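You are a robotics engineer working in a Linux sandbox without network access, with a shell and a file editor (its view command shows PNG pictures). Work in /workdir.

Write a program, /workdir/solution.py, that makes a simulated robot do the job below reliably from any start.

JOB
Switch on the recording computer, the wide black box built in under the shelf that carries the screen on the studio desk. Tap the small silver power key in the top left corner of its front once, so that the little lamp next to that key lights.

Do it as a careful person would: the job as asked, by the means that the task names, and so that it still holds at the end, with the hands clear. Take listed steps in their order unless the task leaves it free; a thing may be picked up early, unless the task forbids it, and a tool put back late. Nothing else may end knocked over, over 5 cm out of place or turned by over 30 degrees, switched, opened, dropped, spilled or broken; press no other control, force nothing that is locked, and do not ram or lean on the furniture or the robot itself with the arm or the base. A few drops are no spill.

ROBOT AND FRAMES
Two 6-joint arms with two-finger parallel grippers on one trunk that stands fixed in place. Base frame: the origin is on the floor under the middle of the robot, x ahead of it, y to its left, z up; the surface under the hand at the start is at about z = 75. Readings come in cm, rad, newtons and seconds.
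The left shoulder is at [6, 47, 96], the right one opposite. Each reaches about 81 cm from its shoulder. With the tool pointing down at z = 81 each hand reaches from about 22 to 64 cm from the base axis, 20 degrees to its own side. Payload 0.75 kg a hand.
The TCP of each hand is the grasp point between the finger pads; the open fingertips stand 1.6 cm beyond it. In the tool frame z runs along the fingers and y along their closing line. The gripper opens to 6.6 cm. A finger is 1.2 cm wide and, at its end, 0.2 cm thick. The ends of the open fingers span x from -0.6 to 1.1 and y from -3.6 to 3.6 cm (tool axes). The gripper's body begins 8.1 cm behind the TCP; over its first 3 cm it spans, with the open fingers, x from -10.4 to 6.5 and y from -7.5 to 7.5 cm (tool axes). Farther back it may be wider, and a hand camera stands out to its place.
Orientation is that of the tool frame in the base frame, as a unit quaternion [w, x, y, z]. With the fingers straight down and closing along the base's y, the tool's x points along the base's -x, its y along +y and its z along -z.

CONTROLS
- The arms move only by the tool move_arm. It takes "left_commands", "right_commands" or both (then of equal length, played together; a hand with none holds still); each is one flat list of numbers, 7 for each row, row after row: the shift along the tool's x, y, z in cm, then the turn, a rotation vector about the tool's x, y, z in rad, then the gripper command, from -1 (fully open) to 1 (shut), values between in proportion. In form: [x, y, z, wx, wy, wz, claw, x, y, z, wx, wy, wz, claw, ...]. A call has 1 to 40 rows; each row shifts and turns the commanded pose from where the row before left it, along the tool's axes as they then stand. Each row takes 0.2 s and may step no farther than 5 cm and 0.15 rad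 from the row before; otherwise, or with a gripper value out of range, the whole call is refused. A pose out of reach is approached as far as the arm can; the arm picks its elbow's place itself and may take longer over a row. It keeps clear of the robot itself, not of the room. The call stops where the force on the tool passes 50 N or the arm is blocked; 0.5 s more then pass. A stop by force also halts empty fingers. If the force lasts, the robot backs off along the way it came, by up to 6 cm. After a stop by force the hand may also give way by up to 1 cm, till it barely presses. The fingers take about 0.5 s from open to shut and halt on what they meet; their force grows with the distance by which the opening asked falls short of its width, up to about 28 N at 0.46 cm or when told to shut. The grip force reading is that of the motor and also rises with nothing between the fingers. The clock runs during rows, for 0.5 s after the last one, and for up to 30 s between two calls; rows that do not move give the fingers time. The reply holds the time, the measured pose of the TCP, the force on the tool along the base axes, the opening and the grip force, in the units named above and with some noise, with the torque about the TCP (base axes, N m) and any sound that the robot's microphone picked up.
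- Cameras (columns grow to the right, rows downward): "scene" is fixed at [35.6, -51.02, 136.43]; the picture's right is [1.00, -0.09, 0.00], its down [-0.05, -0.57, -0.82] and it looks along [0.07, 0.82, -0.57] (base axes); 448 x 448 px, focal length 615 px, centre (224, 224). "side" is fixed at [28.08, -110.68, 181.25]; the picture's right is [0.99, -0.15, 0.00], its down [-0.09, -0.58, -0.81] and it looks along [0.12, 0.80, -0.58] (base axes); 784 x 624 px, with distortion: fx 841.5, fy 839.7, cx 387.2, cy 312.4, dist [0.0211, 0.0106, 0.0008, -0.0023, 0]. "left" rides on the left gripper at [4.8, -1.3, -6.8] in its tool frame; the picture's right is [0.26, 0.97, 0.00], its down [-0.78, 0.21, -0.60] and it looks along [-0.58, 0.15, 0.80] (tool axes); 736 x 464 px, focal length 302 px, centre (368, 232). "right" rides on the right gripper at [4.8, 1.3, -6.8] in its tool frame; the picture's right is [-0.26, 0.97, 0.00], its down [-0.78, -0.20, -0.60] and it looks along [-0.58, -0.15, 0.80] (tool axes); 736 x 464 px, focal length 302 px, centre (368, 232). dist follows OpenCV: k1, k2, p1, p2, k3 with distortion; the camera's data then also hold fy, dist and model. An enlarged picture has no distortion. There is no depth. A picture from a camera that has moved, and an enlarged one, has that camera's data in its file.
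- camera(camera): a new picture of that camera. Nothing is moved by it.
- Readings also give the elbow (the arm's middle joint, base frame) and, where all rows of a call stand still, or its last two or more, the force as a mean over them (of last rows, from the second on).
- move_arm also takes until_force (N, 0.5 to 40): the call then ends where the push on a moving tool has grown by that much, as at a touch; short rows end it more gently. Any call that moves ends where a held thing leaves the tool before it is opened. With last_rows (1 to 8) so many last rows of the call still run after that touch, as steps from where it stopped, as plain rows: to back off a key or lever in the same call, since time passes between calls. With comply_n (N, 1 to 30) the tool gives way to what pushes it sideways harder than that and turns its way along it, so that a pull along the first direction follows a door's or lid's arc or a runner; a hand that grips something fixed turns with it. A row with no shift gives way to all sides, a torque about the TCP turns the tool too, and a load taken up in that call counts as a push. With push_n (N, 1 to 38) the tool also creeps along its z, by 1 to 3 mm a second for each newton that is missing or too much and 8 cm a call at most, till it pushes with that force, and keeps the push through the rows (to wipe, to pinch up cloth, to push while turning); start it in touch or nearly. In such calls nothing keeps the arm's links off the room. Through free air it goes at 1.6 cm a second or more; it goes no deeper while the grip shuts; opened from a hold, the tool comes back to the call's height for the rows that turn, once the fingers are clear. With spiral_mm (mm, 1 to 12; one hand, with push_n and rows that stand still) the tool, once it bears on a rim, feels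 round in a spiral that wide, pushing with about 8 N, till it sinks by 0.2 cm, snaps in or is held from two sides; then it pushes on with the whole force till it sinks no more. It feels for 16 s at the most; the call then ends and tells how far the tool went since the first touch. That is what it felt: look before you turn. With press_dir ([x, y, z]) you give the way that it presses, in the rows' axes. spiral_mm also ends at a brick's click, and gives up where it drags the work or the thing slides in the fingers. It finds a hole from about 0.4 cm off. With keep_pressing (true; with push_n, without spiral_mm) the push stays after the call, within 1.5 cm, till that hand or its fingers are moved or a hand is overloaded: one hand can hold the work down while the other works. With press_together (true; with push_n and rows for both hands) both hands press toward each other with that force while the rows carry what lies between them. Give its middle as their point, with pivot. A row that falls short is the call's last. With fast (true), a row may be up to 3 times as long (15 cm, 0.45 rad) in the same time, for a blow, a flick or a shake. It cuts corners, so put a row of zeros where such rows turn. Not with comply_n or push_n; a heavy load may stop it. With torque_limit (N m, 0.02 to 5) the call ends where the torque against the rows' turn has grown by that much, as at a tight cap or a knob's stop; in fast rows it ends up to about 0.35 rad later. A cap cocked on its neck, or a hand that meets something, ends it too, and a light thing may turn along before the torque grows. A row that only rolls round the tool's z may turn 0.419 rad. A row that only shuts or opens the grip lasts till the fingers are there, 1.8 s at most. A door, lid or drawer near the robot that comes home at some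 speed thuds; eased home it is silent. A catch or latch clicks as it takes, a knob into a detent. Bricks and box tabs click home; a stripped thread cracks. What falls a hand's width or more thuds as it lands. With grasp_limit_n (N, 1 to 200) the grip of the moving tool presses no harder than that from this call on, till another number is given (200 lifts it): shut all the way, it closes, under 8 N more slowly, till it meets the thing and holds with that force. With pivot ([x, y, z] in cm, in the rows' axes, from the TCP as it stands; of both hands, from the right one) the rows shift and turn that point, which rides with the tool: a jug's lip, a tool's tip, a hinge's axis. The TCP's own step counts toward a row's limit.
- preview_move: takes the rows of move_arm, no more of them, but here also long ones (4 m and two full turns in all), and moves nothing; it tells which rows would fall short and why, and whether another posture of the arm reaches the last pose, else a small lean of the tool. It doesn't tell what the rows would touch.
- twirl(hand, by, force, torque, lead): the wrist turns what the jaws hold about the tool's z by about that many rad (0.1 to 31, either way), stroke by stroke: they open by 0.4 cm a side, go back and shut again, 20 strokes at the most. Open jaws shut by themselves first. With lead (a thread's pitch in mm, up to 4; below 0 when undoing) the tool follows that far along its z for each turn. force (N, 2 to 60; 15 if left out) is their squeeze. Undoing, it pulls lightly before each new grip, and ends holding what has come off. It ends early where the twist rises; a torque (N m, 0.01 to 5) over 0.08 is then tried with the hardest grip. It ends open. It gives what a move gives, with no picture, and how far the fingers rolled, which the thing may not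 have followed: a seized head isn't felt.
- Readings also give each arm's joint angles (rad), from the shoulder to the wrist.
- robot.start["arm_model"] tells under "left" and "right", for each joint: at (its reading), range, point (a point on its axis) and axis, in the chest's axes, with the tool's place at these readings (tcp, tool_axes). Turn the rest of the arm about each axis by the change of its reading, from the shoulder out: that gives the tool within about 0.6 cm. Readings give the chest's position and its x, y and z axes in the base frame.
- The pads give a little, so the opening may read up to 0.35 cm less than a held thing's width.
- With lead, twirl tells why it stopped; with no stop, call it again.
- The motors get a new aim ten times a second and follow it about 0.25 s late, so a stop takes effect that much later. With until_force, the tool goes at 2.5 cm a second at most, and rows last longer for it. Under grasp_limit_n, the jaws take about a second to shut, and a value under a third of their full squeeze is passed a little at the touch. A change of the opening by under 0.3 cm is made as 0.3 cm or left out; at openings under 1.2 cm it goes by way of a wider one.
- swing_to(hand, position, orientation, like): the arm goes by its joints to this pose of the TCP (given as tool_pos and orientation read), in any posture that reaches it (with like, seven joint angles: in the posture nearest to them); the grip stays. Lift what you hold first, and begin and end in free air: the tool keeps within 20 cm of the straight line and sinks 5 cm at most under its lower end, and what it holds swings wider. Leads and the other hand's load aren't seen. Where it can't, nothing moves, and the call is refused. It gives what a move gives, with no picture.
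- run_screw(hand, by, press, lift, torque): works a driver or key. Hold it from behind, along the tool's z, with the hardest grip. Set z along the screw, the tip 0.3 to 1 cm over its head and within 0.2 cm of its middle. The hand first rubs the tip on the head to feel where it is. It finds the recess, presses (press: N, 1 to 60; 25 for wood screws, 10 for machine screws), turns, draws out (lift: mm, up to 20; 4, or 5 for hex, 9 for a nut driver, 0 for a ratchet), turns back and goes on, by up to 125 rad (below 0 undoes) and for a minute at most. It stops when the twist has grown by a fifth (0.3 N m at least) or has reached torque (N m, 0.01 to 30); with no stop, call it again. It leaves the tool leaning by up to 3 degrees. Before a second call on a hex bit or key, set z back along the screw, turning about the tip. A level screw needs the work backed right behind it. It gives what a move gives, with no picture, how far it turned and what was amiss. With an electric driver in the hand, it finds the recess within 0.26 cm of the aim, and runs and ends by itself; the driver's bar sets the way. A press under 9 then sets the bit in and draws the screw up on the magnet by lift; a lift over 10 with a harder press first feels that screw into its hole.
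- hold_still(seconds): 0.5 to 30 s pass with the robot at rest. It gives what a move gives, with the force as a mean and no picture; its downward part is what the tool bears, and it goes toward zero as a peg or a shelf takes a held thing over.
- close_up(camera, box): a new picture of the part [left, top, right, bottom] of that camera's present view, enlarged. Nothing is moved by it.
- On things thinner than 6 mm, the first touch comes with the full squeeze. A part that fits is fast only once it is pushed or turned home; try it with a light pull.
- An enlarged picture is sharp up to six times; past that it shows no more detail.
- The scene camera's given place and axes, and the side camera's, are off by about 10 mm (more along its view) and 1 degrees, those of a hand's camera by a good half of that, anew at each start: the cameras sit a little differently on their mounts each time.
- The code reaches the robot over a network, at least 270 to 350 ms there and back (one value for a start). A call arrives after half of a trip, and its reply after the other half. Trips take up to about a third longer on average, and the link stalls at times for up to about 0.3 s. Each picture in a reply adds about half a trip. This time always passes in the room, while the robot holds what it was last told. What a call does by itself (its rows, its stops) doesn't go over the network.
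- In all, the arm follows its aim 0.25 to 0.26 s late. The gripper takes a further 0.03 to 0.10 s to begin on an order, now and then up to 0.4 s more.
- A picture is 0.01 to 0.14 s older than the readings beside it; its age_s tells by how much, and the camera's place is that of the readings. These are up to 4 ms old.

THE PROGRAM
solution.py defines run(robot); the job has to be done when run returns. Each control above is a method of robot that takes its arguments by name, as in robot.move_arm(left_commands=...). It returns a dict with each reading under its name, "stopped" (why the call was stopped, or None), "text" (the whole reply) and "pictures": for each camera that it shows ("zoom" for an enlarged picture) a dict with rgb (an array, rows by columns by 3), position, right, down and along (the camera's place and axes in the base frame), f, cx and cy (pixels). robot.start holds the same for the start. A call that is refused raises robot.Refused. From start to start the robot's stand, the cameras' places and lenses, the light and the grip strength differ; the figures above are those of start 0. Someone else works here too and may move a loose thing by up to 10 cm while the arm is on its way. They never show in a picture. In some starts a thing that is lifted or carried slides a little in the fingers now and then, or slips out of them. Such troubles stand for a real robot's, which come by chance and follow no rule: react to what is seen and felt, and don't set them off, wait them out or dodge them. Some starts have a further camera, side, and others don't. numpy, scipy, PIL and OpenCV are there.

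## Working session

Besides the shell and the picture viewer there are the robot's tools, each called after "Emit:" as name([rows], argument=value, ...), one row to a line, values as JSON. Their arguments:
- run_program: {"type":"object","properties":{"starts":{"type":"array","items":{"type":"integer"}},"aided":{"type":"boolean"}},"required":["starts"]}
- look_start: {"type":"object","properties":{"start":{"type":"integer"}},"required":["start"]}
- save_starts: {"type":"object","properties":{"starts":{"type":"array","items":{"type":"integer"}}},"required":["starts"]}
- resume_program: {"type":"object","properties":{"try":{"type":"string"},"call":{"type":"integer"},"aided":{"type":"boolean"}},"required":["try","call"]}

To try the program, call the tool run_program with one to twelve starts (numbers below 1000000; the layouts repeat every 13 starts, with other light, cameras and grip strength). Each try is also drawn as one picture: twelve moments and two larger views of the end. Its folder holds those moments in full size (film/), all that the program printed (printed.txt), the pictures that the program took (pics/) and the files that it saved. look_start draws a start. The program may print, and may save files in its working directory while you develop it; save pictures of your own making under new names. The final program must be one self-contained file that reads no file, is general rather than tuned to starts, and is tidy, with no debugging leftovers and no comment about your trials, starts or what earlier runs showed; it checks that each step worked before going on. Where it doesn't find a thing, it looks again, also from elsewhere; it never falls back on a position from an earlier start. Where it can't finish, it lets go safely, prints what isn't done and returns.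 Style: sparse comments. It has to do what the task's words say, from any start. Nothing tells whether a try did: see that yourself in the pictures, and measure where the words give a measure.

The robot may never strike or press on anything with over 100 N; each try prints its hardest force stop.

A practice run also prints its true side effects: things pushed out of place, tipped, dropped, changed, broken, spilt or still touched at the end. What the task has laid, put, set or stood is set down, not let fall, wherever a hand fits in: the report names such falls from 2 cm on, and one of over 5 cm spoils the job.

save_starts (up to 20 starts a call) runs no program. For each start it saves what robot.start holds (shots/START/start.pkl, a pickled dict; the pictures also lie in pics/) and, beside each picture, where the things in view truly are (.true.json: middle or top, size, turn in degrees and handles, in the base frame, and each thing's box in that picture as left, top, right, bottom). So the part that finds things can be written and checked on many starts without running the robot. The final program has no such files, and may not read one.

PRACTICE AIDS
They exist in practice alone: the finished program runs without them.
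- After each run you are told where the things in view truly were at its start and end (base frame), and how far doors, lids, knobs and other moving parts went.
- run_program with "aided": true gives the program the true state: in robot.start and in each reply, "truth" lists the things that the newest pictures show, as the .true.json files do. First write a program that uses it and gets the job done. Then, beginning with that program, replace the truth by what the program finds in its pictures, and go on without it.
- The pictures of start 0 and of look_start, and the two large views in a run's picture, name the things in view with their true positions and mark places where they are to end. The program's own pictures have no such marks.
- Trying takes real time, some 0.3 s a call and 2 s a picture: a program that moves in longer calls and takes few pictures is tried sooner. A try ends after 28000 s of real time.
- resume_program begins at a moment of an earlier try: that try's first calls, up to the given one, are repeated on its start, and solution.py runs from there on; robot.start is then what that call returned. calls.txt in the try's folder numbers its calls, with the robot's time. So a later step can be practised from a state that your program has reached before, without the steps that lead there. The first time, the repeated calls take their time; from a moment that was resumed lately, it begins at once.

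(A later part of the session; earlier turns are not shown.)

Emit:
run_program(starts=[1001,2315,4617,7010,12016,23457,45675,78917,123456,234568,500003,765435])

```text
start 1001: the program ran to its end; ended at 52 s after 32 calls; force stops 0; side effects: none; picture: runs/064_start1001/film.png
truly, at the start (base frame, cm): recording computer power button middle [60.9, 3.0, 84.5], slid to -0.0 (shut 0.0, open 0.3); desk microphone middle [51.1, 10.0, 88.9], turned 3.0 degrees; escape key middle [31.5, -33.8, 76.4], slid to -0.0 (shut 0.0, open 0.3); recording computer gain knob middle [61.1, -13.0, 80.2], turned to 0.0 degrees (shut 0.0, open 270.0); recording computer phantom power switch middle [60.0, -5.0, 79.5], turned to -0.0 degrees (shut 0.0, open 50.0); microphone lead middle [56.5, -1.5, 75.4]; recording computer monitor knob middle [61.5, -20.5, 80.2], turned to 135.0 degrees (shut 0.0, open 270.0)
truly, at the end (base frame, cm): recording computer power button middle [60.9, 3.0, 84.5], slid to -0.0 (shut 0.0, open 0.3); desk microphone middle [51.1, 10.0, 88.9], turned 3.0 degrees; microphone lead middle [56.5, -1.5, 75.4]; recording computer phantom power switch middle [60.0, -5.0, 79.5], turned to -0.0 degrees (shut 0.0, open 50.0); escape key middle [31.5, -33.8, 76.4], slid to -0.0 (shut 0.0, open 0.3); recording computer gain knob middle [61.1, -13.0, 80.2], turned to 0.0 degrees (shut 0.0, open 270.0); trackball middle [49.3, -36.7, 77.1], turned -17.0 degrees; recording computer phones knob middle [61.8, -28.0, 80.2], turned to 135.0 degrees (shut 0.0, open 270.0); space bar middle [32.5, -44.7, 76.4], slid to -0.0 (shut 0.0, open 0.3)
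truly, parts that move: recording computer power button slides from 0 (shut) to 3 (open) mm: -0 at the start, -0 to -0 on the way, -0 at the end; escape key slides from 0 (shut) to 3 (open) mm: -0 at the start, -0 to -0 on the way, -0 at the end; recording computer gain knob turns from 0 (shut) to 270 (open) degrees: 0 at the start, 0 to 0 on the way, 0 at the end; recording computer phantom power switch turns from 0 (shut) to 50 (open) degrees: -0 at the start, -0 to -0 on the way, -0 at the end; recording computer monitor knob turns from 0 (shut) to 270 (open) degrees: 135 at the start, 135 to 135 on the way, 135 at the end; recording computer phones knob turns from 0 (shut) to 270 (open) degrees: 135 at the start, 135 to 135 on the way, 135 at the end; space bar slides from 0 (shut) to 3 (open) mm: -0 at the start, -0 to -0 on the way, -0 at the end
The recording computer is on.

start 2315: the program ran to its end; ended at 54 s after 32 calls; force stops 0; side effects: none; picture: runs/064_start2315/film.png
truly, at the start (base frame, cm): recording computer power button middle [58.9, -5.0, 84.8], slid to -0.0 (shut 0.0, open 0.3); desk microphone middle [50.1, 3.3, 89.3], turned -5.0 degrees; recording computer gain knob middle [56.8, -20.8, 80.6], turned to 0.0 degrees (shut 0.0, open 270.0); recording computer phantom power switch middle [56.9, -12.8, 79.9], turned to -0.0 degrees (shut 0.0, open 50.0); escape key middle [24.7, -37.3, 76.8], slid to -0.0 (shut 0.0, open 0.3); recording computer monitor knob middle [56.1, -28.3, 80.6], turned to 135.0 degrees (shut 0.0, open 270.0); microphone lead middle [53.8, -8.8, 75.8]; recording computer phones knob middle [55.5, -35.8, 80.6], turned to 135.0 degrees (shut 0.0, open 270.0); trackball middle [41.8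, -42.6, 77.5], turned -25.0 degrees; space bar middle [24.1, -48.2, 76.8], slid to -0.0 (shut 0.0, open 0.3)
truly, at the end (base frame, cm): recording computer power button middle [58.9, -5.0, 84.8], slid to -0.0 (shut 0.0, open 0.3); desk microphone middle [50.1, 3.3, 89.3], turned -5.0 degrees; microphone lead middle [53.8, -8.8, 75.8]; escape key middle [24.7, -37.3, 76.8], slid to -0.0 (shut 0.0, open 0.3); recording computer phantom power switch middle [56.9, -12.8, 79.9], turned to -0.0 degrees (shut 0.0, open 50.0); recording computer gain knob middle [56.8, -20.8, 80.6], turned to 0.0 degrees (shut 0.0, open 270.0); recording computer monitor knob middle [56.1, -28.3, 80.6], turned to 135.0 degrees (shut 0.0, open 270.0); trackball middle [41.8, -42.6, 77.5], turned -25.0 degrees; recording computer phones knob middle [55.5, -35.8, 80.6], turned to 135.0 degrees (shut 0.0, open 270.0)
truly, parts that move: recording computer power button slides from 0 (shut) to 3 (open) mm: -0 at the start, -0 to -0 on the way, -0 at the end; recording computer gain knob turns from 0 (shut) to 270 (open) degrees: 0 at the start, 0 to 0 on the way, 0 at the end; recording computer phantom power switch turns from 0 (shut) to 50 (open) degrees: -0 at the start, -0 to -0 on the way, -0 at the end; escape key slides from 0 (shut) to 3 (open) mm: -0 at the start, -0 to -0 on the way, -0 at the end; recording computer monitor knob turns from 0 (shut) to 270 (open) degrees: 135 at the start, 135 to 135 on the way, 135 at the end; recording computer phones knob turns from 0 (shut) to 270 (open) degrees: 135 at the start, 135 to 135 on the way, 135 at the end; space bar slides from 0 (shut) to 3 (open) mm: -0 at the start, -0 to -0 on the way, -0 at the end
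The recording computer is on.

start 4617: the program ran to its end; ended at 48 s after 32 calls; force stops 0; side effects: none; picture: runs/064_start4617/film.png
truly, at the start (base frame, cm): recording computer power button middle [64.0, -36.4, 85.4], slid to -0.0 (shut 0.0, open 0.3); desk microphone middle [55.3, -28.1, 89.8], turned -5.0 degrees; escape key middle [29.9, -68.8, 77.3], slid to -0.0 (shut 0.0, open 0.3); microphone lead middle [59.0, -40.2, 76.3]; recording computer phantom power switch middle [62.0, -44.3, 80.4], turned to -0.0 degrees (shut 0.0, open 50.0); recording computer gain knob middle [62.0, -52.3, 81.1], turned to 0.0 degrees (shut 0.0, open 270.0); recording computer monitor knob middle [61.3, -59.8, 81.1], turned to 135.0 degrees (shut 0.0, open 270.0)
truly, at the end (base frame, cm): recording computer power button middle [64.0, -36.4, 85.4], slid to -0.0 (shut 0.0, open 0.3); desk microphone middle [55.3, -28.1, 89.8], turned -5.0 degrees; microphone lead middle [59.0, -40.2, 76.3]; recording computer phantom power switch middle [62.0, -44.3, 80.4], turned to -0.0 degrees (shut 0.0, open 50.0); recording computer gain knob middle [62.0, -52.3, 81.1], turned to 0.0 degrees (shut 0.0, open 270.0); escape key middle [29.9, -68.8, 77.3], slid to -0.0 (shut 0.0, open 0.3); recording computer monitor knob middle [61.3, -59.8, 81.1], turned to 135.0 degrees (shut 0.0, open 270.0); recording computer phones knob middle [60.7, -67.2, 81.1], turned to 135.0 degrees (shut 0.0, open 270.0); trackball middle [47.0, -74.1, 78.0], turned -25.0 degrees; space bar middle [29.3, -79.7, 77.3], slid to -0.0 (shut 0.0, open 0.3)
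truly, parts that move: recording computer power button slides from 0 (shut) to 3 (open) mm: -0 at the start, -0 to -0 on the way, -0 at the end; escape key slides from 0 (shut) to 3 (open) mm: -0 at the start, -0 to -0 on the way, -0 at the end; recording computer phantom power switch turns from 0 (shut) to 50 (open) degrees: -0 at the start, -0 to -0 on the way, -0 at the end; recording computer gain knob turns from 0 (shut) to 270 (open) degrees: 0 at the start, 0 to 0 on the way, 0 at the end; recording computer monitor knob turns from 0 (shut) to 270 (open) degrees: 135 at the start, 135 to 135 on the way, 135 at the end; recording computer phones knob turns from 0 (shut) to 270 (open) degrees: 135 at the start, 135 to 135 on the way, 135 at the end; space bar slides from 0 (shut) to 3 (open) mm: -0 at the start, -0 to -0 on the way, -0 at the end
The recording computer is on.

start 7010: the program ran to its end; ended at 55 s after 32 calls; force stops 0; side effects: none; picture: runs/064_start7010/film.png
truly, at the start (base frame, cm): recording computer power button middle [62.7, 8.1, 84.0], slid to -0.0 (shut 0.0, open 0.3); desk microphone middle [52.9, 15.0, 88.4], turned 3.0 degrees; escape key middle [33.5, -28.8, 75.9], slid to -0.0 (shut 0.0, open 0.3); recording computer gain knob middle [62.9, -8.0, 79.7], turned to -0.0 degrees (shut 0.0, open 270.0); recording computer phantom power switch middle [61.9, 0.0, 79.0], turned to -0.0 degrees (shut 0.0, open 50.0); microphone lead middle [58.3, 3.6, 74.9]; recording computer monitor knob middle [63.4, -15.4, 79.7], turned to 135.0 degrees (shut 0.0, open 270.0); trackball middle [51.3, -31.6, 76.6], turned -17.0 degrees; recording computer phones knob middle [63.8, -22.9, 79.7], turned to 135.0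 degrees (shut 0.0, open 270.0); space bar middle [34.5, -39.8, 75.9], slid to -0.0 (shut 0.0, open 0.3)
truly, at the end (base frame, cm): recording computer power button middle [62.7, 8.1, 84.0], slid to -0.0 (shut 0.0, open 0.3); escape key middle [33.5, -28.8, 75.9], slid to -0.0 (shut 0.0, open 0.3); desk microphone middle [52.9, 15.0, 88.4], turned 3.0 degrees; space bar middle [34.5, -39.8, 75.9], slid to -0.0 (shut 0.0, open 0.3); trackball middle [51.3, -31.6, 76.6], turned -17.0 degrees; computer keyboard middle [40.1, -47.3, 75.4], turned -85.0 degrees; microphone lead middle [58.3, 3.6, 74.9]; recording computer phantom power switch middle [61.9, 0.0, 79.0], turned to -0.0 degrees (shut 0.0, open 50.0); enter key middle [35.7, -52.7, 75.9], slid to -0.0 (shut 0.0, open 0.3); recording computer gain knob middle [62.9, -8.0, 79.7], turned to -0.0 degrees (shut 0.0, open 270.0); recording computer monitor knob middle [63.4, -15.4, 79.7], turned to 135.0 degrees (shut 0.0, open 270.0); desk mat middle [44.6, -54.8, 74.6], turned 5.0 degrees; recording computer phones knob middle [63.8, -22.9, 79.7], turned to 135.0 degrees (shut 0.0, open 270.0); headphone amplifier left knob middle [67.9, -51.7, 77.7], turned to 0.0 degrees (shut 0.0, open 270.0)
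truly, parts that move: recording computer power button slides from 0 (shut) to 3 (open) mm: -0 at the start, -0 to -0 on the way, -0 at the end; escape key slides from 0 (shut) to 3 (open) mm: -0 at the start, -0 to -0 on the way, -0 at the end; recording computer gain knob turns from 0 (shut) to 270 (open) degrees: -0 at the start, -0 to -0 on the way, -0 at the end; recording computer phantom power switch turns from 0 (shut) to 50 (open) degrees: -0 at the start, -0 to -0 on the way, -0 at the end; recording computer monitor knob turns from 0 (shut) to 270 (open) degrees: 135 at the start, 135 to 135 on the way, 135 at the end; recording computer phones knob turns from 0 (shut) to 270 (open) degrees: 135 at the start, 135 to 135 on the way, 135 at the end; space bar slides from 0 (shut) to 3 (open) mm: -0 at the start, -0 to -0 on the way, -0 at the end; enter key slides from 0 (shut) to 3 (open) mm: -0 at the start, -0 to -0 on the way, -0 at the end
The recording computer is on.

start 12016: the program ran to its end; ended at 56 s after 32 calls; force stops 0; side effects: none; picture: runs/064_start12016/film.png
truly, at the start (base frame, cm): recording computer power button middle [63.5, 4.5, 84.8], slid to -0.0 (shut 0.0, open 0.3); desk microphone middle [54.6, 12.6, 89.2], turned -4.0 degrees; escape key middle [30.0, -28.6, 76.7], slid to -0.0 (shut 0.0, open 0.3); microphone lead middle [58.6, 0.5, 75.7]; recording computer gain knob middle [61.8, -11.5, 80.5], turned to 0.0 degrees (shut 0.0, open 270.0); recording computer monitor knob middle [61.3, -18.9, 80.5], turned to 135.0 degrees (shut 0.0, open 270.0); trackball middle [47.3, -33.5, 77.4], turned -24.0 degrees; recording computer phantom power switch middle [61.7, -3.4, 79.8], turned to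 -0.0 degrees (shut 0.0, open 50.0); recording computer phones knob middle [60.8, -26.4, 80.5], turned to 135.0 degrees (shut 0.0, open 270.0); space bar middle [29.7, -39.6, 76.7], slid to -0.0 (shut 0.0, open 0.3)
truly, at the end (base frame, cm): recording computer power button middle [63.5, 4.5, 84.8], slid to -0.0 (shut 0.0, open 0.3); desk microphone middle [54.6, 12.6, 89.2], turned -4.0 degrees; microphone lead middle [58.6, 0.5, 75.7]; recording computer phantom power switch middle [61.7, -3.4, 79.8], turned to -0.0 degrees (shut 0.0, open 50.0); recording computer gain knob middle [61.8, -11.5, 80.5], turned to 0.0 degrees (shut 0.0, open 270.0); escape key middle [30.0, -28.6, 76.7], slid to -0.0 (shut 0.0, open 0.3); recording computer monitor knob middle [61.3, -18.9, 80.5], turned to 135.0 degrees (shut 0.0, open 270.0); trackball middle [47.3, -33.5, 77.4], turned -24.0 degrees; recording computer phones knob middle [60.8, -26.4, 80.5], turned to 135.0 degrees (shut 0.0, open 270.0); space bar middle [29.7, -39.6, 76.7], slid to -0.0 (shut 0.0, open 0.3)
truly, parts that move: recording computer power button slides from 0 (shut) to 3 (open) mm: -0 at the start, -0 to -0 on the way, -0 at the end; escape key slides from 0 (shut) to 3 (open) mm: -0 at the start, -0 to -0 on the way, -0 at the end; recording computer gain knob turns from 0 (shut) to 270 (open) degrees: 0 at the start, 0 to 0 on the way, 0 at the end; recording computer monitor knob turns from 0 (shut) to 270 (open) degrees: 135 at the start, 135 to 135 on the way, 135 at the end; recording computer phantom power switch turns from 0 (shut) to 50 (open) degrees: -0 at the start, -0 to -0 on the way, -0 at the end; recording computer phones knob turns from 0 (shut) to 270 (open) degrees: 135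 at the start, 135 to 135 on the way, 135 at the end; space bar slides from 0 (shut) to 3 (open) mm: -0 at the start, -0 to -0 on the way, -0 at the end
The recording computer is on.

start 23457: the program ran to its end; ended at 52 s after 32 calls; force stops 0; side effects: none; picture: runs/064_start23457/film.png
truly, at the start (base frame, cm): recording computer power button middle [59.0, 5.8, 83.9], slid to -0.0 (shut 0.0, open 0.3); desk microphone middle [49.7, 13.5, 88.3], turned -1.0 degrees; escape key middle [27.0, -28.7, 75.8], slid to -0.0 (shut 0.0, open 0.3); recording computer gain knob middle [58.0, -10.1, 79.6], turned to 0.0 degrees (shut 0.0, open 270.0); recording computer phantom power switch middle [57.6, -2.1, 78.9], turned to -0.0 degrees (shut 0.0, open 50.0); microphone lead middle [54.3, 1.7, 74.8]; recording computer monitor knob middle [57.8, -17.6, 79.6], turned to 135.0 degrees (shut 0.0, open 270.0); trackball middle [44.5, -32.9, 76.5], turned -21.0 degrees; recording computer phones knob middle [57.7, -25.1, 79.6], turned to 135.0 degrees (shut 0.0, open 270.0); space bar middle [27.2, -39.7, 75.8], slid to -0.0 (shut 0.0, open 0.3)
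truly, at the end (base frame, cm): recording computer power button middle [59.0, 5.8, 83.9], slid to -0.0 (shut 0.0, open 0.3); desk microphone middle [49.7, 13.5, 88.3], turned -1.0 degrees; escape key middle [27.0, -28.7, 75.8], slid to -0.0 (shut 0.0, open 0.3); space bar middle [27.2, -39.7, 75.8], slid to -0.0 (shut 0.0, open 0.3); trackball middle [44.5, -32.9, 76.5], turned -21.0 degrees; microphone lead middle [54.3, 1.7, 74.8]; computer keyboard middle [32.2, -47.6, 75.3], turned -89.0 degrees; recording computer phantom power switch middle [57.6, -2.1, 78.9], turned to -0.0 degrees (shut 0.0, open 50.0); recording computer gain knob middle [58.0, -10.1, 79.6], turned to 0.0 degrees (shut 0.0, open 270.0); enter key middle [27.4, -52.7, 75.8], slid to -0.0 (shut 0.0, open 0.3); recording computer monitor knob middle [57.8, -17.6, 79.6], turned to 135.0 degrees (shut 0.0, open 270.0); recording computer phones knob middle [57.7, -25.1, 79.6], turned to 135.0 degrees (shut 0.0, open 270.0); desk mat middle [36.1, -55.4, 74.5], turned 0.0 degrees; headphone amplifier left knob middle [59.6, -54.2, 77.6], turned to 0.0 degrees (shut 0.0, open 270.0)
truly, parts that move: recording computer power button slides from 0 (shut) to 3 (open) mm: -0 at the start, -0 to -0 on the way, -0 at the end; escape key slides from 0 (shut) to 3 (open) mm: -0 at the start, -0 to -0 on the way, -0 at the end; recording computer gain knob turns from 0 (shut) to 270 (open) degrees: 0 at the start, 0 to 0 on the way, 0 at the end; recording computer phantom power switch turns from 0 (shut) to 50 (open) degrees: -0 at the start, -0 to -0 on the way, -0 at the end; recording computer monitor knob turns from 0 (shut) to 270 (open) degrees: 135 at the start, 135 to 135 on the way, 135 at the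 end; recording computer phones knob turns from 0 (shut) to 270 (open) degrees: 135 at the start, 135 to 135 on the way, 135 at the end; space bar slides from 0 (shut) to 3 (open) mm: -0 at the start, -0 to -0 on the way, -0 at the end; headphone amplifier left knob turns from 0 (shut) to 270 (open) degrees: 0 at the start, 0 to 0 on the way, 0 at the end
The recording computer is on.

start 45675: the program ran to its end; ended at 52 s after 32 calls; force stops 0; side effects: none; picture: runs/064_start45675/film.png
truly, at the start (base frame, cm): recording computer power button middle [61.6, 0.5, 84.7], slid to -0.0 (shut 0.0, open 0.3); desk microphone middle [52.2, 8.1, 89.2], turned -1.0 degrees; escape key middle [29.9, -34.3, 76.6], slid to -0.0 (shut 0.0, open 0.3); microphone lead middle [56.9, -3.7, 75.7]; recording computer gain knob middle [60.7, -15.5, 80.4], turned to 0.0 degrees (shut 0.0, open 270.0); recording computer phantom power switch middle [60.2, -7.5, 79.8], turned to -0.0 degrees (shut 0.0, open 50.0); recording computer monitor knob middle [60.6, -23.0, 80.4], turned to 135.0 degrees (shut 0.0, open 270.0); trackball middle [47.4, -38.3, 77.4], turned -21.0 degrees; recording computer phones knob middle [60.5, -30.5, 80.4], turned to 135.0 degrees (shut 0.0, open 270.0); space bar middle [30.2, -45.3, 76.6], slid to -0.0 (shut 0.0, open 0.3)
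truly, at the end (base frame, cm): recording computer power button middle [61.6, 0.5, 84.7], slid to -0.0 (shut 0.0, open 0.3); desk microphone middle [52.2, 8.1, 89.2], turned -1.0 degrees; microphone lead middle [56.9, -3.7, 75.7]; recording computer phantom power switch middle [60.2, -7.5, 79.8], turned to -0.0 degrees (shut 0.0, open 50.0); recording computer gain knob middle [60.7, -15.5, 80.4], turned to 0.0 degrees (shut 0.0, open 270.0); escape key middle [29.9, -34.3, 76.6], slid to -0.0 (shut 0.0, open 0.3); recording computer phones knob middle [60.5, -30.5, 80.4], turned to 135.0 degrees (shut 0.0, open 270.0); trackball middle [47.4, -38.3, 77.4], turned -21.0 degrees; space bar middle [30.2, -45.3, 76.6], slid to -0.0 (shut 0.0, open 0.3)
truly, parts that move: recording computer power button slides from 0 (shut) to 3 (open) mm: -0 at the start, -0 to -0 on the way, -0 at the end; escape key slides from 0 (shut) to 3 (open) mm: -0 at the start, -0 to -0 on the way, -0 at the end; recording computer gain knob turns from 0 (shut) to 270 (open) degrees: 0 at the start, 0 to 0 on the way, 0 at the end; recording computer phantom power switch turns from 0 (shut) to 50 (open) degrees: -0 at the start, -0 to -0 on the way, -0 at the end; recording computer monitor knob turns from 0 (shut) to 270 (open) degrees: 135 at the start, 135 to 135 on the way, 135 at the end; recording computer phones knob turns from 0 (shut) to 270 (open) degrees: 135 at the start, 135 to 135 on the way, 135 at the end; space bar slides from 0 (shut) to 3 (open) mm: -0 at the start, -0 to -0 on the way, -0 at the end
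The recording computer is on.

start 78917: the program ran to its end; ended at 52 s after 32 calls; force stops 0; side effects: none; picture: runs/064_start78917/film.png
truly, at the start (base frame, cm): recording computer power button middle [59.8, 9.2, 84.3], slid to -0.0 (shut 0.0, open 0.3); desk microphone middle [50.0, 16.3, 88.8], turned 2.0 degrees; escape key middle [29.9, -27.2, 76.2], slid to -0.0 (shut 0.0, open 0.3); microphone lead middle [55.3, 4.7, 75.3]; trackball middle [47.6, -30.3, 77.0], turned -18.0 degrees; recording computer gain knob middle [59.7, -6.8, 80.0], turned to -0.0 degrees (shut 0.0, open 270.0); space bar middle [30.7, -38.2, 76.2], slid to -0.0 (shut 0.0, open 0.3); recording computer monitor knob middle [60.0, -14.3, 80.0], turned to 135.0 degrees (shut 0.0, open 270.0); recording computer phantom power switch middle [58.8, 1.1, 79.4], turned to -0.0 degrees (shut 0.0, open 50.0); recording computer phones knob middle [60.3, -21.8, 80.0], turned to 135.0 degrees (shut 0.0, open 270.0)
truly, at the end (base frame, cm): recording computer power button middle [59.8, 9.2, 84.3], slid to -0.0 (shut 0.0, open 0.3); escape key middle [29.9, -27.2, 76.2], slid to -0.0 (shut 0.0, open 0.3); desk microphone middle [50.0, 16.3, 88.8], turned 2.0 degrees; space bar middle [30.7, -38.2, 76.2], slid to -0.0 (shut 0.0, open 0.3); trackball middle [47.6, -30.3, 77.0], turned -18.0 degrees; computer keyboard middle [36.2, -45.8, 75.7], turned -86.0 degrees; microphone lead middle [55.3, 4.7, 75.3]; recording computer phantom power switch middle [58.8, 1.1, 79.4], turned to -0.0 degrees (shut 0.0, open 50.0); enter key middle [31.7, -51.1, 76.2], slid to -0.0 (shut 0.0, open 0.3); recording computer gain knob middle [59.7, -6.8, 80.0], turned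 to -0.0 degrees (shut 0.0, open 270.0); desk mat middle [40.6, -53.4, 75.0], turned 4.0 degrees; recording computer phones knob middle [60.3, -21.8, 80.0], turned to 135.0 degrees (shut 0.0, open 270.0)
truly, parts that move: recording computer power button slides from 0 (shut) to 3 (open) mm: -0 at the start, -0 to -0 on the way, -0 at the end; escape key slides from 0 (shut) to 3 (open) mm: -0 at the start, -0 to -0 on the way, -0 at the end; recording computer gain knob turns from 0 (shut) to 270 (open) degrees: -0 at the start, -0 to -0 on the way, -0 at the end; space bar slides from 0 (shut) to 3 (open) mm: -0 at the start, -0 to -0 on the way, -0 at the end; recording computer monitor knob turns from 0 (shut) to 270 (open) degrees: 135 at the start, 135 to 135 on the way, 135 at the end; recording computer phantom power switch turns from 0 (shut) to 50 (open) degrees: -0 at the start, -0 to -0 on the way, -0 at the end; recording computer phones knob turns from 0 (shut) to 270 (open) degrees: 135 at the start, 135 to 135 on the way, 135 at the end; enter key slides from 0 (shut) to 3 (open) mm: -0 at the start, -0 to -0 on the way, -0 at the end
The recording computer is on.

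start 123456: the program ran to its end; ended at 53 s after 32 calls; force stops 0; side effects: none; picture: runs/064_start123456/film.png
truly, at the start (base frame, cm): recording computer power button middle [59.7, -5.6, 84.2], slid to -0.0 (shut 0.0, open 0.3); desk microphone middle [51.1, 2.9, 88.6], turned -6.0 degrees; recording computer gain knob middle [57.3, -21.4, 79.9], turned to 0.0 degrees (shut 0.0, open 270.0); recording computer monitor knob middle [56.5, -28.9, 79.9], turned to 135.0 degrees (shut 0.0, open 270.0); recording computer phantom power switch middle [57.6, -13.4, 79.2], turned to -0.0 degrees (shut 0.0, open 50.0); escape key middle [24.8, -37.2, 76.1], slid to -0.0 (shut 0.0, open 0.3); microphone lead middle [54.6, -9.3, 75.1]; recording computer phones knob middle [55.7, -36.3, 79.9], turned to 135.0 degrees (shut 0.0, open 270.0); trackball middle [41.9, -42.9, 76.8], turned -26.0 degrees; space bar middle [24.0, -48.1, 76.1], slid to -0.0 (shut 0.0, open 0.3); wide screen middle [69.8, -39.4, 112.2], turned -96.0 degrees
truly, at the end (base frame, cm): recording computer power button middle [59.7, -5.6, 84.2], slid to -0.0 (shut 0.0, open 0.3); desk microphone middle [51.1, 2.9, 88.6], turned -6.0 degrees; microphone lead middle [54.6, -9.3, 75.1]; recording computer phantom power switch middle [57.6, -13.4, 79.2], turned to -0.0 degrees (shut 0.0, open 50.0); recording computer gain knob middle [57.3, -21.4, 79.9], turned to 0.0 degrees (shut 0.0, open 270.0); escape key middle [24.8, -37.2, 76.1], slid to -0.0 (shut 0.0, open 0.3); recording computer monitor knob middle [56.5, -28.9, 79.9], turned to 135.0 degrees (shut 0.0, open 270.0); trackball middle [41.9, -42.9, 76.8], turned -26.0 degrees; recording computer phones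 knob middle [55.7, -36.3, 79.9], turned to 135.0 degrees (shut 0.0, open 270.0)
truly, parts that move: recording computer power button slides from 0 (shut) to 3 (open) mm: -0 at the start, -0 to -0 on the way, -0 at the end; recording computer gain knob turns from 0 (shut) to 270 (open) degrees: 0 at the start, 0 to 0 on the way, 0 at the end; recording computer monitor knob turns from 0 (shut) to 270 (open) degrees: 135 at the start, 135 to 135 on the way, 135 at the end; recording computer phantom power switch turns from 0 (shut) to 50 (open) degrees: -0 at the start, -0 to -0 on the way, -0 at the end; escape key slides from 0 (shut) to 3 (open) mm: -0 at the start, -0 to -0 on the way, -0 at the end; recording computer phones knob turns from 0 (shut) to 270 (open) degrees: 135 at the start, 135 to 135 on the way, 135 at the end; space bar slides from 0 (shut) to 3 (open) mm: -0 at the start, -0 to -0 on the way, -0 at the end
The recording computer is on.

start 234568: the program ran to its end; ended at 55 s after 32 calls; force stops 0; side effects: none; picture: runs/064_start234568/film.png
truly, at the start (base frame, cm): recording computer power button middle [59.5, 6.1, 84.1], slid to -0.0 (shut 0.0, open 0.3); desk microphone middle [50.2, 13.8, 88.5], turned -1.0 degrees; escape key middle [27.5, -28.5, 76.0], slid to -0.0 (shut 0.0, open 0.3); recording computer monitor knob middle [58.3, -17.4, 79.8], turned to 135.0 degrees (shut 0.0, open 270.0); recording computer gain knob middle [58.5, -9.9, 79.8], turned to -0.0 degrees (shut 0.0, open 270.0); trackball middle [45.0, -32.6, 76.7], turned -21.0 degrees; recording computer phones knob middle [58.2, -24.9, 79.8], turned to 135.0 degrees (shut 0.0, open 270.0); recording computer phantom power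 switch middle [58.0, -1.9, 79.1], turned to -0.0 degrees (shut 0.0, open 50.0); space bar middle [27.7, -39.5, 76.0], slid to -0.0 (shut 0.0, open 0.3); microphone lead middle [54.7, 1.9, 75.0]; computer keyboard middle [32.7, -47.4, 75.5], turned -89.0 degrees; wide screen middle [72.5, -26.7, 112.1], turned -91.0 degrees
truly, at the end (base frame, cm): recording computer power button middle [59.5, 6.1, 84.1], slid to -0.0 (shut 0.0, open 0.3); escape key middle [27.5, -28.5, 76.0], slid to -0.0 (shut 0.0, open 0.3); desk microphone middle [50.2, 13.8, 88.5], turned -1.0 degrees; space bar middle [27.7, -39.5, 76.0], slid to -0.0 (shut 0.0, open 0.3); trackball middle [45.0, -32.6, 76.7], turned -21.0 degrees; computer keyboard middle [32.7, -47.4, 75.5], turned -89.0 degrees; microphone lead middle [54.7, 1.9, 75.0]; enter key middle [27.9, -52.5, 76.0], slid to -0.0 (shut 0.0, open 0.3); recording computer phantom power switch middle [58.0, -1.9, 79.1], turned to -0.0 degrees (shut 0.0, open 50.0); recording computer gain knob middle [58.5, -9.9, 79.8], turned to -0.0 degrees (shut 0.0, open 270.0); recording computer phones knob middle [58.2, -24.9, 79.8], turned to 135.0 degrees (shut 0.0, open 270.0); desk mat middle [36.6, -55.2, 74.7], turned 0.0 degrees; recording computer monitor knob middle [58.3, -17.4, 79.8], turned to 135.0 degrees (shut 0.0, open 270.0); headphone amplifier left knob middle [60.1, -53.9, 77.8], turned to 0.0 degrees (shut 0.0, open 270.0)
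truly, parts that move: recording computer power button slides from 0 (shut) to 3 (open) mm: -0 at the start, -0 to -0 on the way, -0 at the end; escape key slides from 0 (shut) to 3 (open) mm: -0 at the start, -0 to -0 on the way, -0 at the end; recording computer monitor knob turns from 0 (shut) to 270 (open) degrees: 135 at the start, 135 to 135 on the way, 135 at the end; recording computer gain knob turns from 0 (shut) to 270 (open) degrees: -0 at the start, -0 to -0 on the way, -0 at the end; recording computer phones knob turns from 0 (shut) to 270 (open) degrees: 135 at the start, 135 to 135 on the way, 135 at the end; recording computer phantom power switch turns from 0 (shut) to 50 (open) degrees: -0 at the start, -0 to -0 on the way, -0 at the end; space bar slides from 0 (shut) to 3 (open) mm: -0 at the start, -0 to -0 on the way, -0 at the end; enter key slides from 0 (shut) to 3 (open) mm: -0 at the start, -0 to -0 on the way, -0 at the end
The recording computer is on.

start 500003: the program ran to its end; ended at 52 s after 32 calls; force stops 0; side effects: none; picture: runs/064_start500003/film.png
truly, at the start (base frame, cm): recording computer power button middle [58.7, 0.5, 85.3], slid to -0.0 (shut 0.0, open 0.3); desk microphone middle [49.3, 8.0, 89.7], turned 0.0 degrees; escape key middle [27.5, -34.7, 77.2], slid to -0.0 (shut 0.0, open 0.3); recording computer gain knob middle [58.1, -15.5, 81.0], turned to -0.0 degrees (shut 0.0, open 270.0); recording computer monitor knob middle [58.1, -23.0, 81.0], turned to 135.0 degrees (shut 0.0, open 270.0); recording computer phantom power switch middle [57.4, -7.5, 80.3], turned to -0.0 degrees (shut 0.0, open 50.0); microphone lead middle [54.1, -3.8, 76.2]; trackball middle [45.1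, -38.5, 77.9], turned -20.0 degrees; recording computer phones knob middle [58.1, -30.5, 81.0], turned to 135.0 degrees (shut 0.0, open 270.0); space bar middle [27.9, -45.7, 77.2], slid to -0.0 (shut 0.0, open 0.3); wide screen middle [72.5, -32.0, 113.3], turned -90.0 degrees
truly, at the end (base frame, cm): recording computer power button middle [58.7, 0.5, 85.3], slid to -0.0 (shut 0.0, open 0.3); desk microphone middle [49.3, 8.0, 89.7], turned 0.0 degrees; microphone lead middle [54.1, -3.8, 76.2]; recording computer phantom power switch middle [57.4, -7.5, 80.3], turned to -0.0 degrees (shut 0.0, open 50.0); escape key middle [27.5, -34.7, 77.2], slid to -0.0 (shut 0.0, open 0.3); recording computer gain knob middle [58.1, -15.5, 81.0], turned to -0.0 degrees (shut 0.0, open 270.0); recording computer monitor knob middle [58.1, -23.0, 81.0], turned to 135.0 degrees (shut 0.0, open 270.0); trackball middle [45.1, -38.5, 77.9], turned -20.0 degrees; recording computer phones knob middle [58.1, -30.5, 81.0], turned to 135.0 degrees (shut 0.0, open 270.0); space bar middle [27.9, -45.7, 77.2], slid to -0.0 (shut 0.0, open 0.3)
truly, parts that move: recording computer power button slides from 0 (shut) to 3 (open) mm: -0 at the start, -0 to -0 on the way, -0 at the end; escape key slides from 0 (shut) to 3 (open) mm: -0 at the start, -0 to -0 on the way, -0 at the end; recording computer gain knob turns from 0 (shut) to 270 (open) degrees: -0 at the start, -0 to -0 on the way, -0 at the end; recording computer monitor knob turns from 0 (shut) to 270 (open) degrees: 135 at the start, 135 to 135 on the way, 135 at the end; recording computer phantom power switch turns from 0 (shut) to 50 (open) degrees: -0 at the start, -0 to -0 on the way, -0 at the end; recording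 computer phones knob turns from 0 (shut) to 270 (open) degrees: 135 at the start, 135 to 135 on the way, 135 at the end; space bar slides from 0 (shut) to 3 (open) mm: -0 at the start, -0 to -0 on the way, -0 at the end
The recording computer is on.

start 765435: the program ran to its end; ended at 51 s after 32 calls; force stops 0; side effects: none; picture: runs/064_start765435/film.png
truly, at the start (base frame, cm): recording computer power button middle [59.7, -5.6, 84.2], slid to -0.0 (shut 0.0, open 0.3); desk microphone middle [51.1, 2.9, 88.6], turned -6.0 degrees; recording computer phantom power switch middle [57.6, -13.4, 79.2], turned to -0.0 degrees (shut 0.0, open 50.0); recording computer gain knob middle [57.3, -21.4, 79.9], turned to -0.0 degrees (shut 0.0, open 270.0); escape key middle [24.8, -37.2, 76.1], slid to -0.0 (shut 0.0, open 0.3); microphone lead middle [54.6, -9.3, 75.1]; recording computer monitor knob middle [56.5, -28.9, 79.9], turned to 135.0 degrees (shut 0.0, open 270.0); recording computer phones knob middle [55.7, -36.3, 79.9], turned to 135.0 degrees (shut 0.0, open 270.0); trackball middle [41.9, -42.9, 76.8], turned -26.0 degrees; space bar middle [24.0, -48.1, 76.1], slid to -0.0 (shut 0.0, open 0.3)
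truly, at the end (base frame, cm): recording computer power button middle [59.7, -5.6, 84.2], slid to -0.0 (shut 0.0, open 0.3); desk microphone middle [51.1, 2.9, 88.6], turned -6.0 degrees; microphone lead middle [54.6, -9.3, 75.1]; recording computer phantom power switch middle [57.6, -13.4, 79.2], turned to -0.0 degrees (shut 0.0, open 50.0); recording computer gain knob middle [57.3, -21.4, 79.9], turned to -0.0 degrees (shut 0.0, open 270.0); escape key middle [24.8, -37.2, 76.1], slid to -0.0 (shut 0.0, open 0.3); recording computer monitor knob middle [56.5, -28.9, 79.9], turned to 135.0 degrees (shut 0.0, open 270.0); trackball middle [41.9, -42.9, 76.8], turned -26.0 degrees; recording computer phones knob middle [55.7, -36.3, 79.9], turned to 135.0 degrees (shut 0.0, open 270.0)
truly, parts that move: recording computer power button slides from 0 (shut) to 3 (open) mm: -0 at the start, -0 to -0 on the way, -0 at the end; recording computer phantom power switch turns from 0 (shut) to 50 (open) degrees: -0 at the start, -0 to -0 on the way, -0 at the end; recording computer gain knob turns from 0 (shut) to 270 (open) degrees: -0 at the start, -0 to -0 on the way, -0 at the end; escape key slides from 0 (shut) to 3 (open) mm: -0 at the start, -0 to -0 on the way, -0 at the end; recording computer monitor knob turns from 0 (shut) to 270 (open) degrees: 135 at the start, 135 to 135 on the way, 135 at the end; recording computer phones knob turns from 0 (shut) to 270 (open) degrees: 135 at the start, 135 to 135 on the way, 135 at the end; space bar slides from 0 (shut) to 3 (open) mm: -0 at the start, -0 to -0 on the way, -0 at the end
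The recording computer is on.
```

```bash
cd /workdir && python - <<'E'
import glob,cv2,numpy as np
ims=[]
for d in sorted(glob.glob('runs/064_start*'),key=lambda s:int(s.split('start')[1])):
    p=sorted(f for f in glob.glob(d+'/pics/*.png') if 'left' in f or 'right' in f)[-1]
    im=cv2.resize(cv2.imread(p),(478,302),interpolation=cv2.INTER_AREA)
    cv2.putText(im,d[9:],(4,16),0,0.55,(0,255,255)); ims.append(im)
cv2.imwrite('pics/final.png',np.vstack([np.hstack(ims[i:i+3]) for i in range(0,12,3)]))
E
cmp solution.py runs/064_start1001/solution.py && echo same
```

```text
same
```

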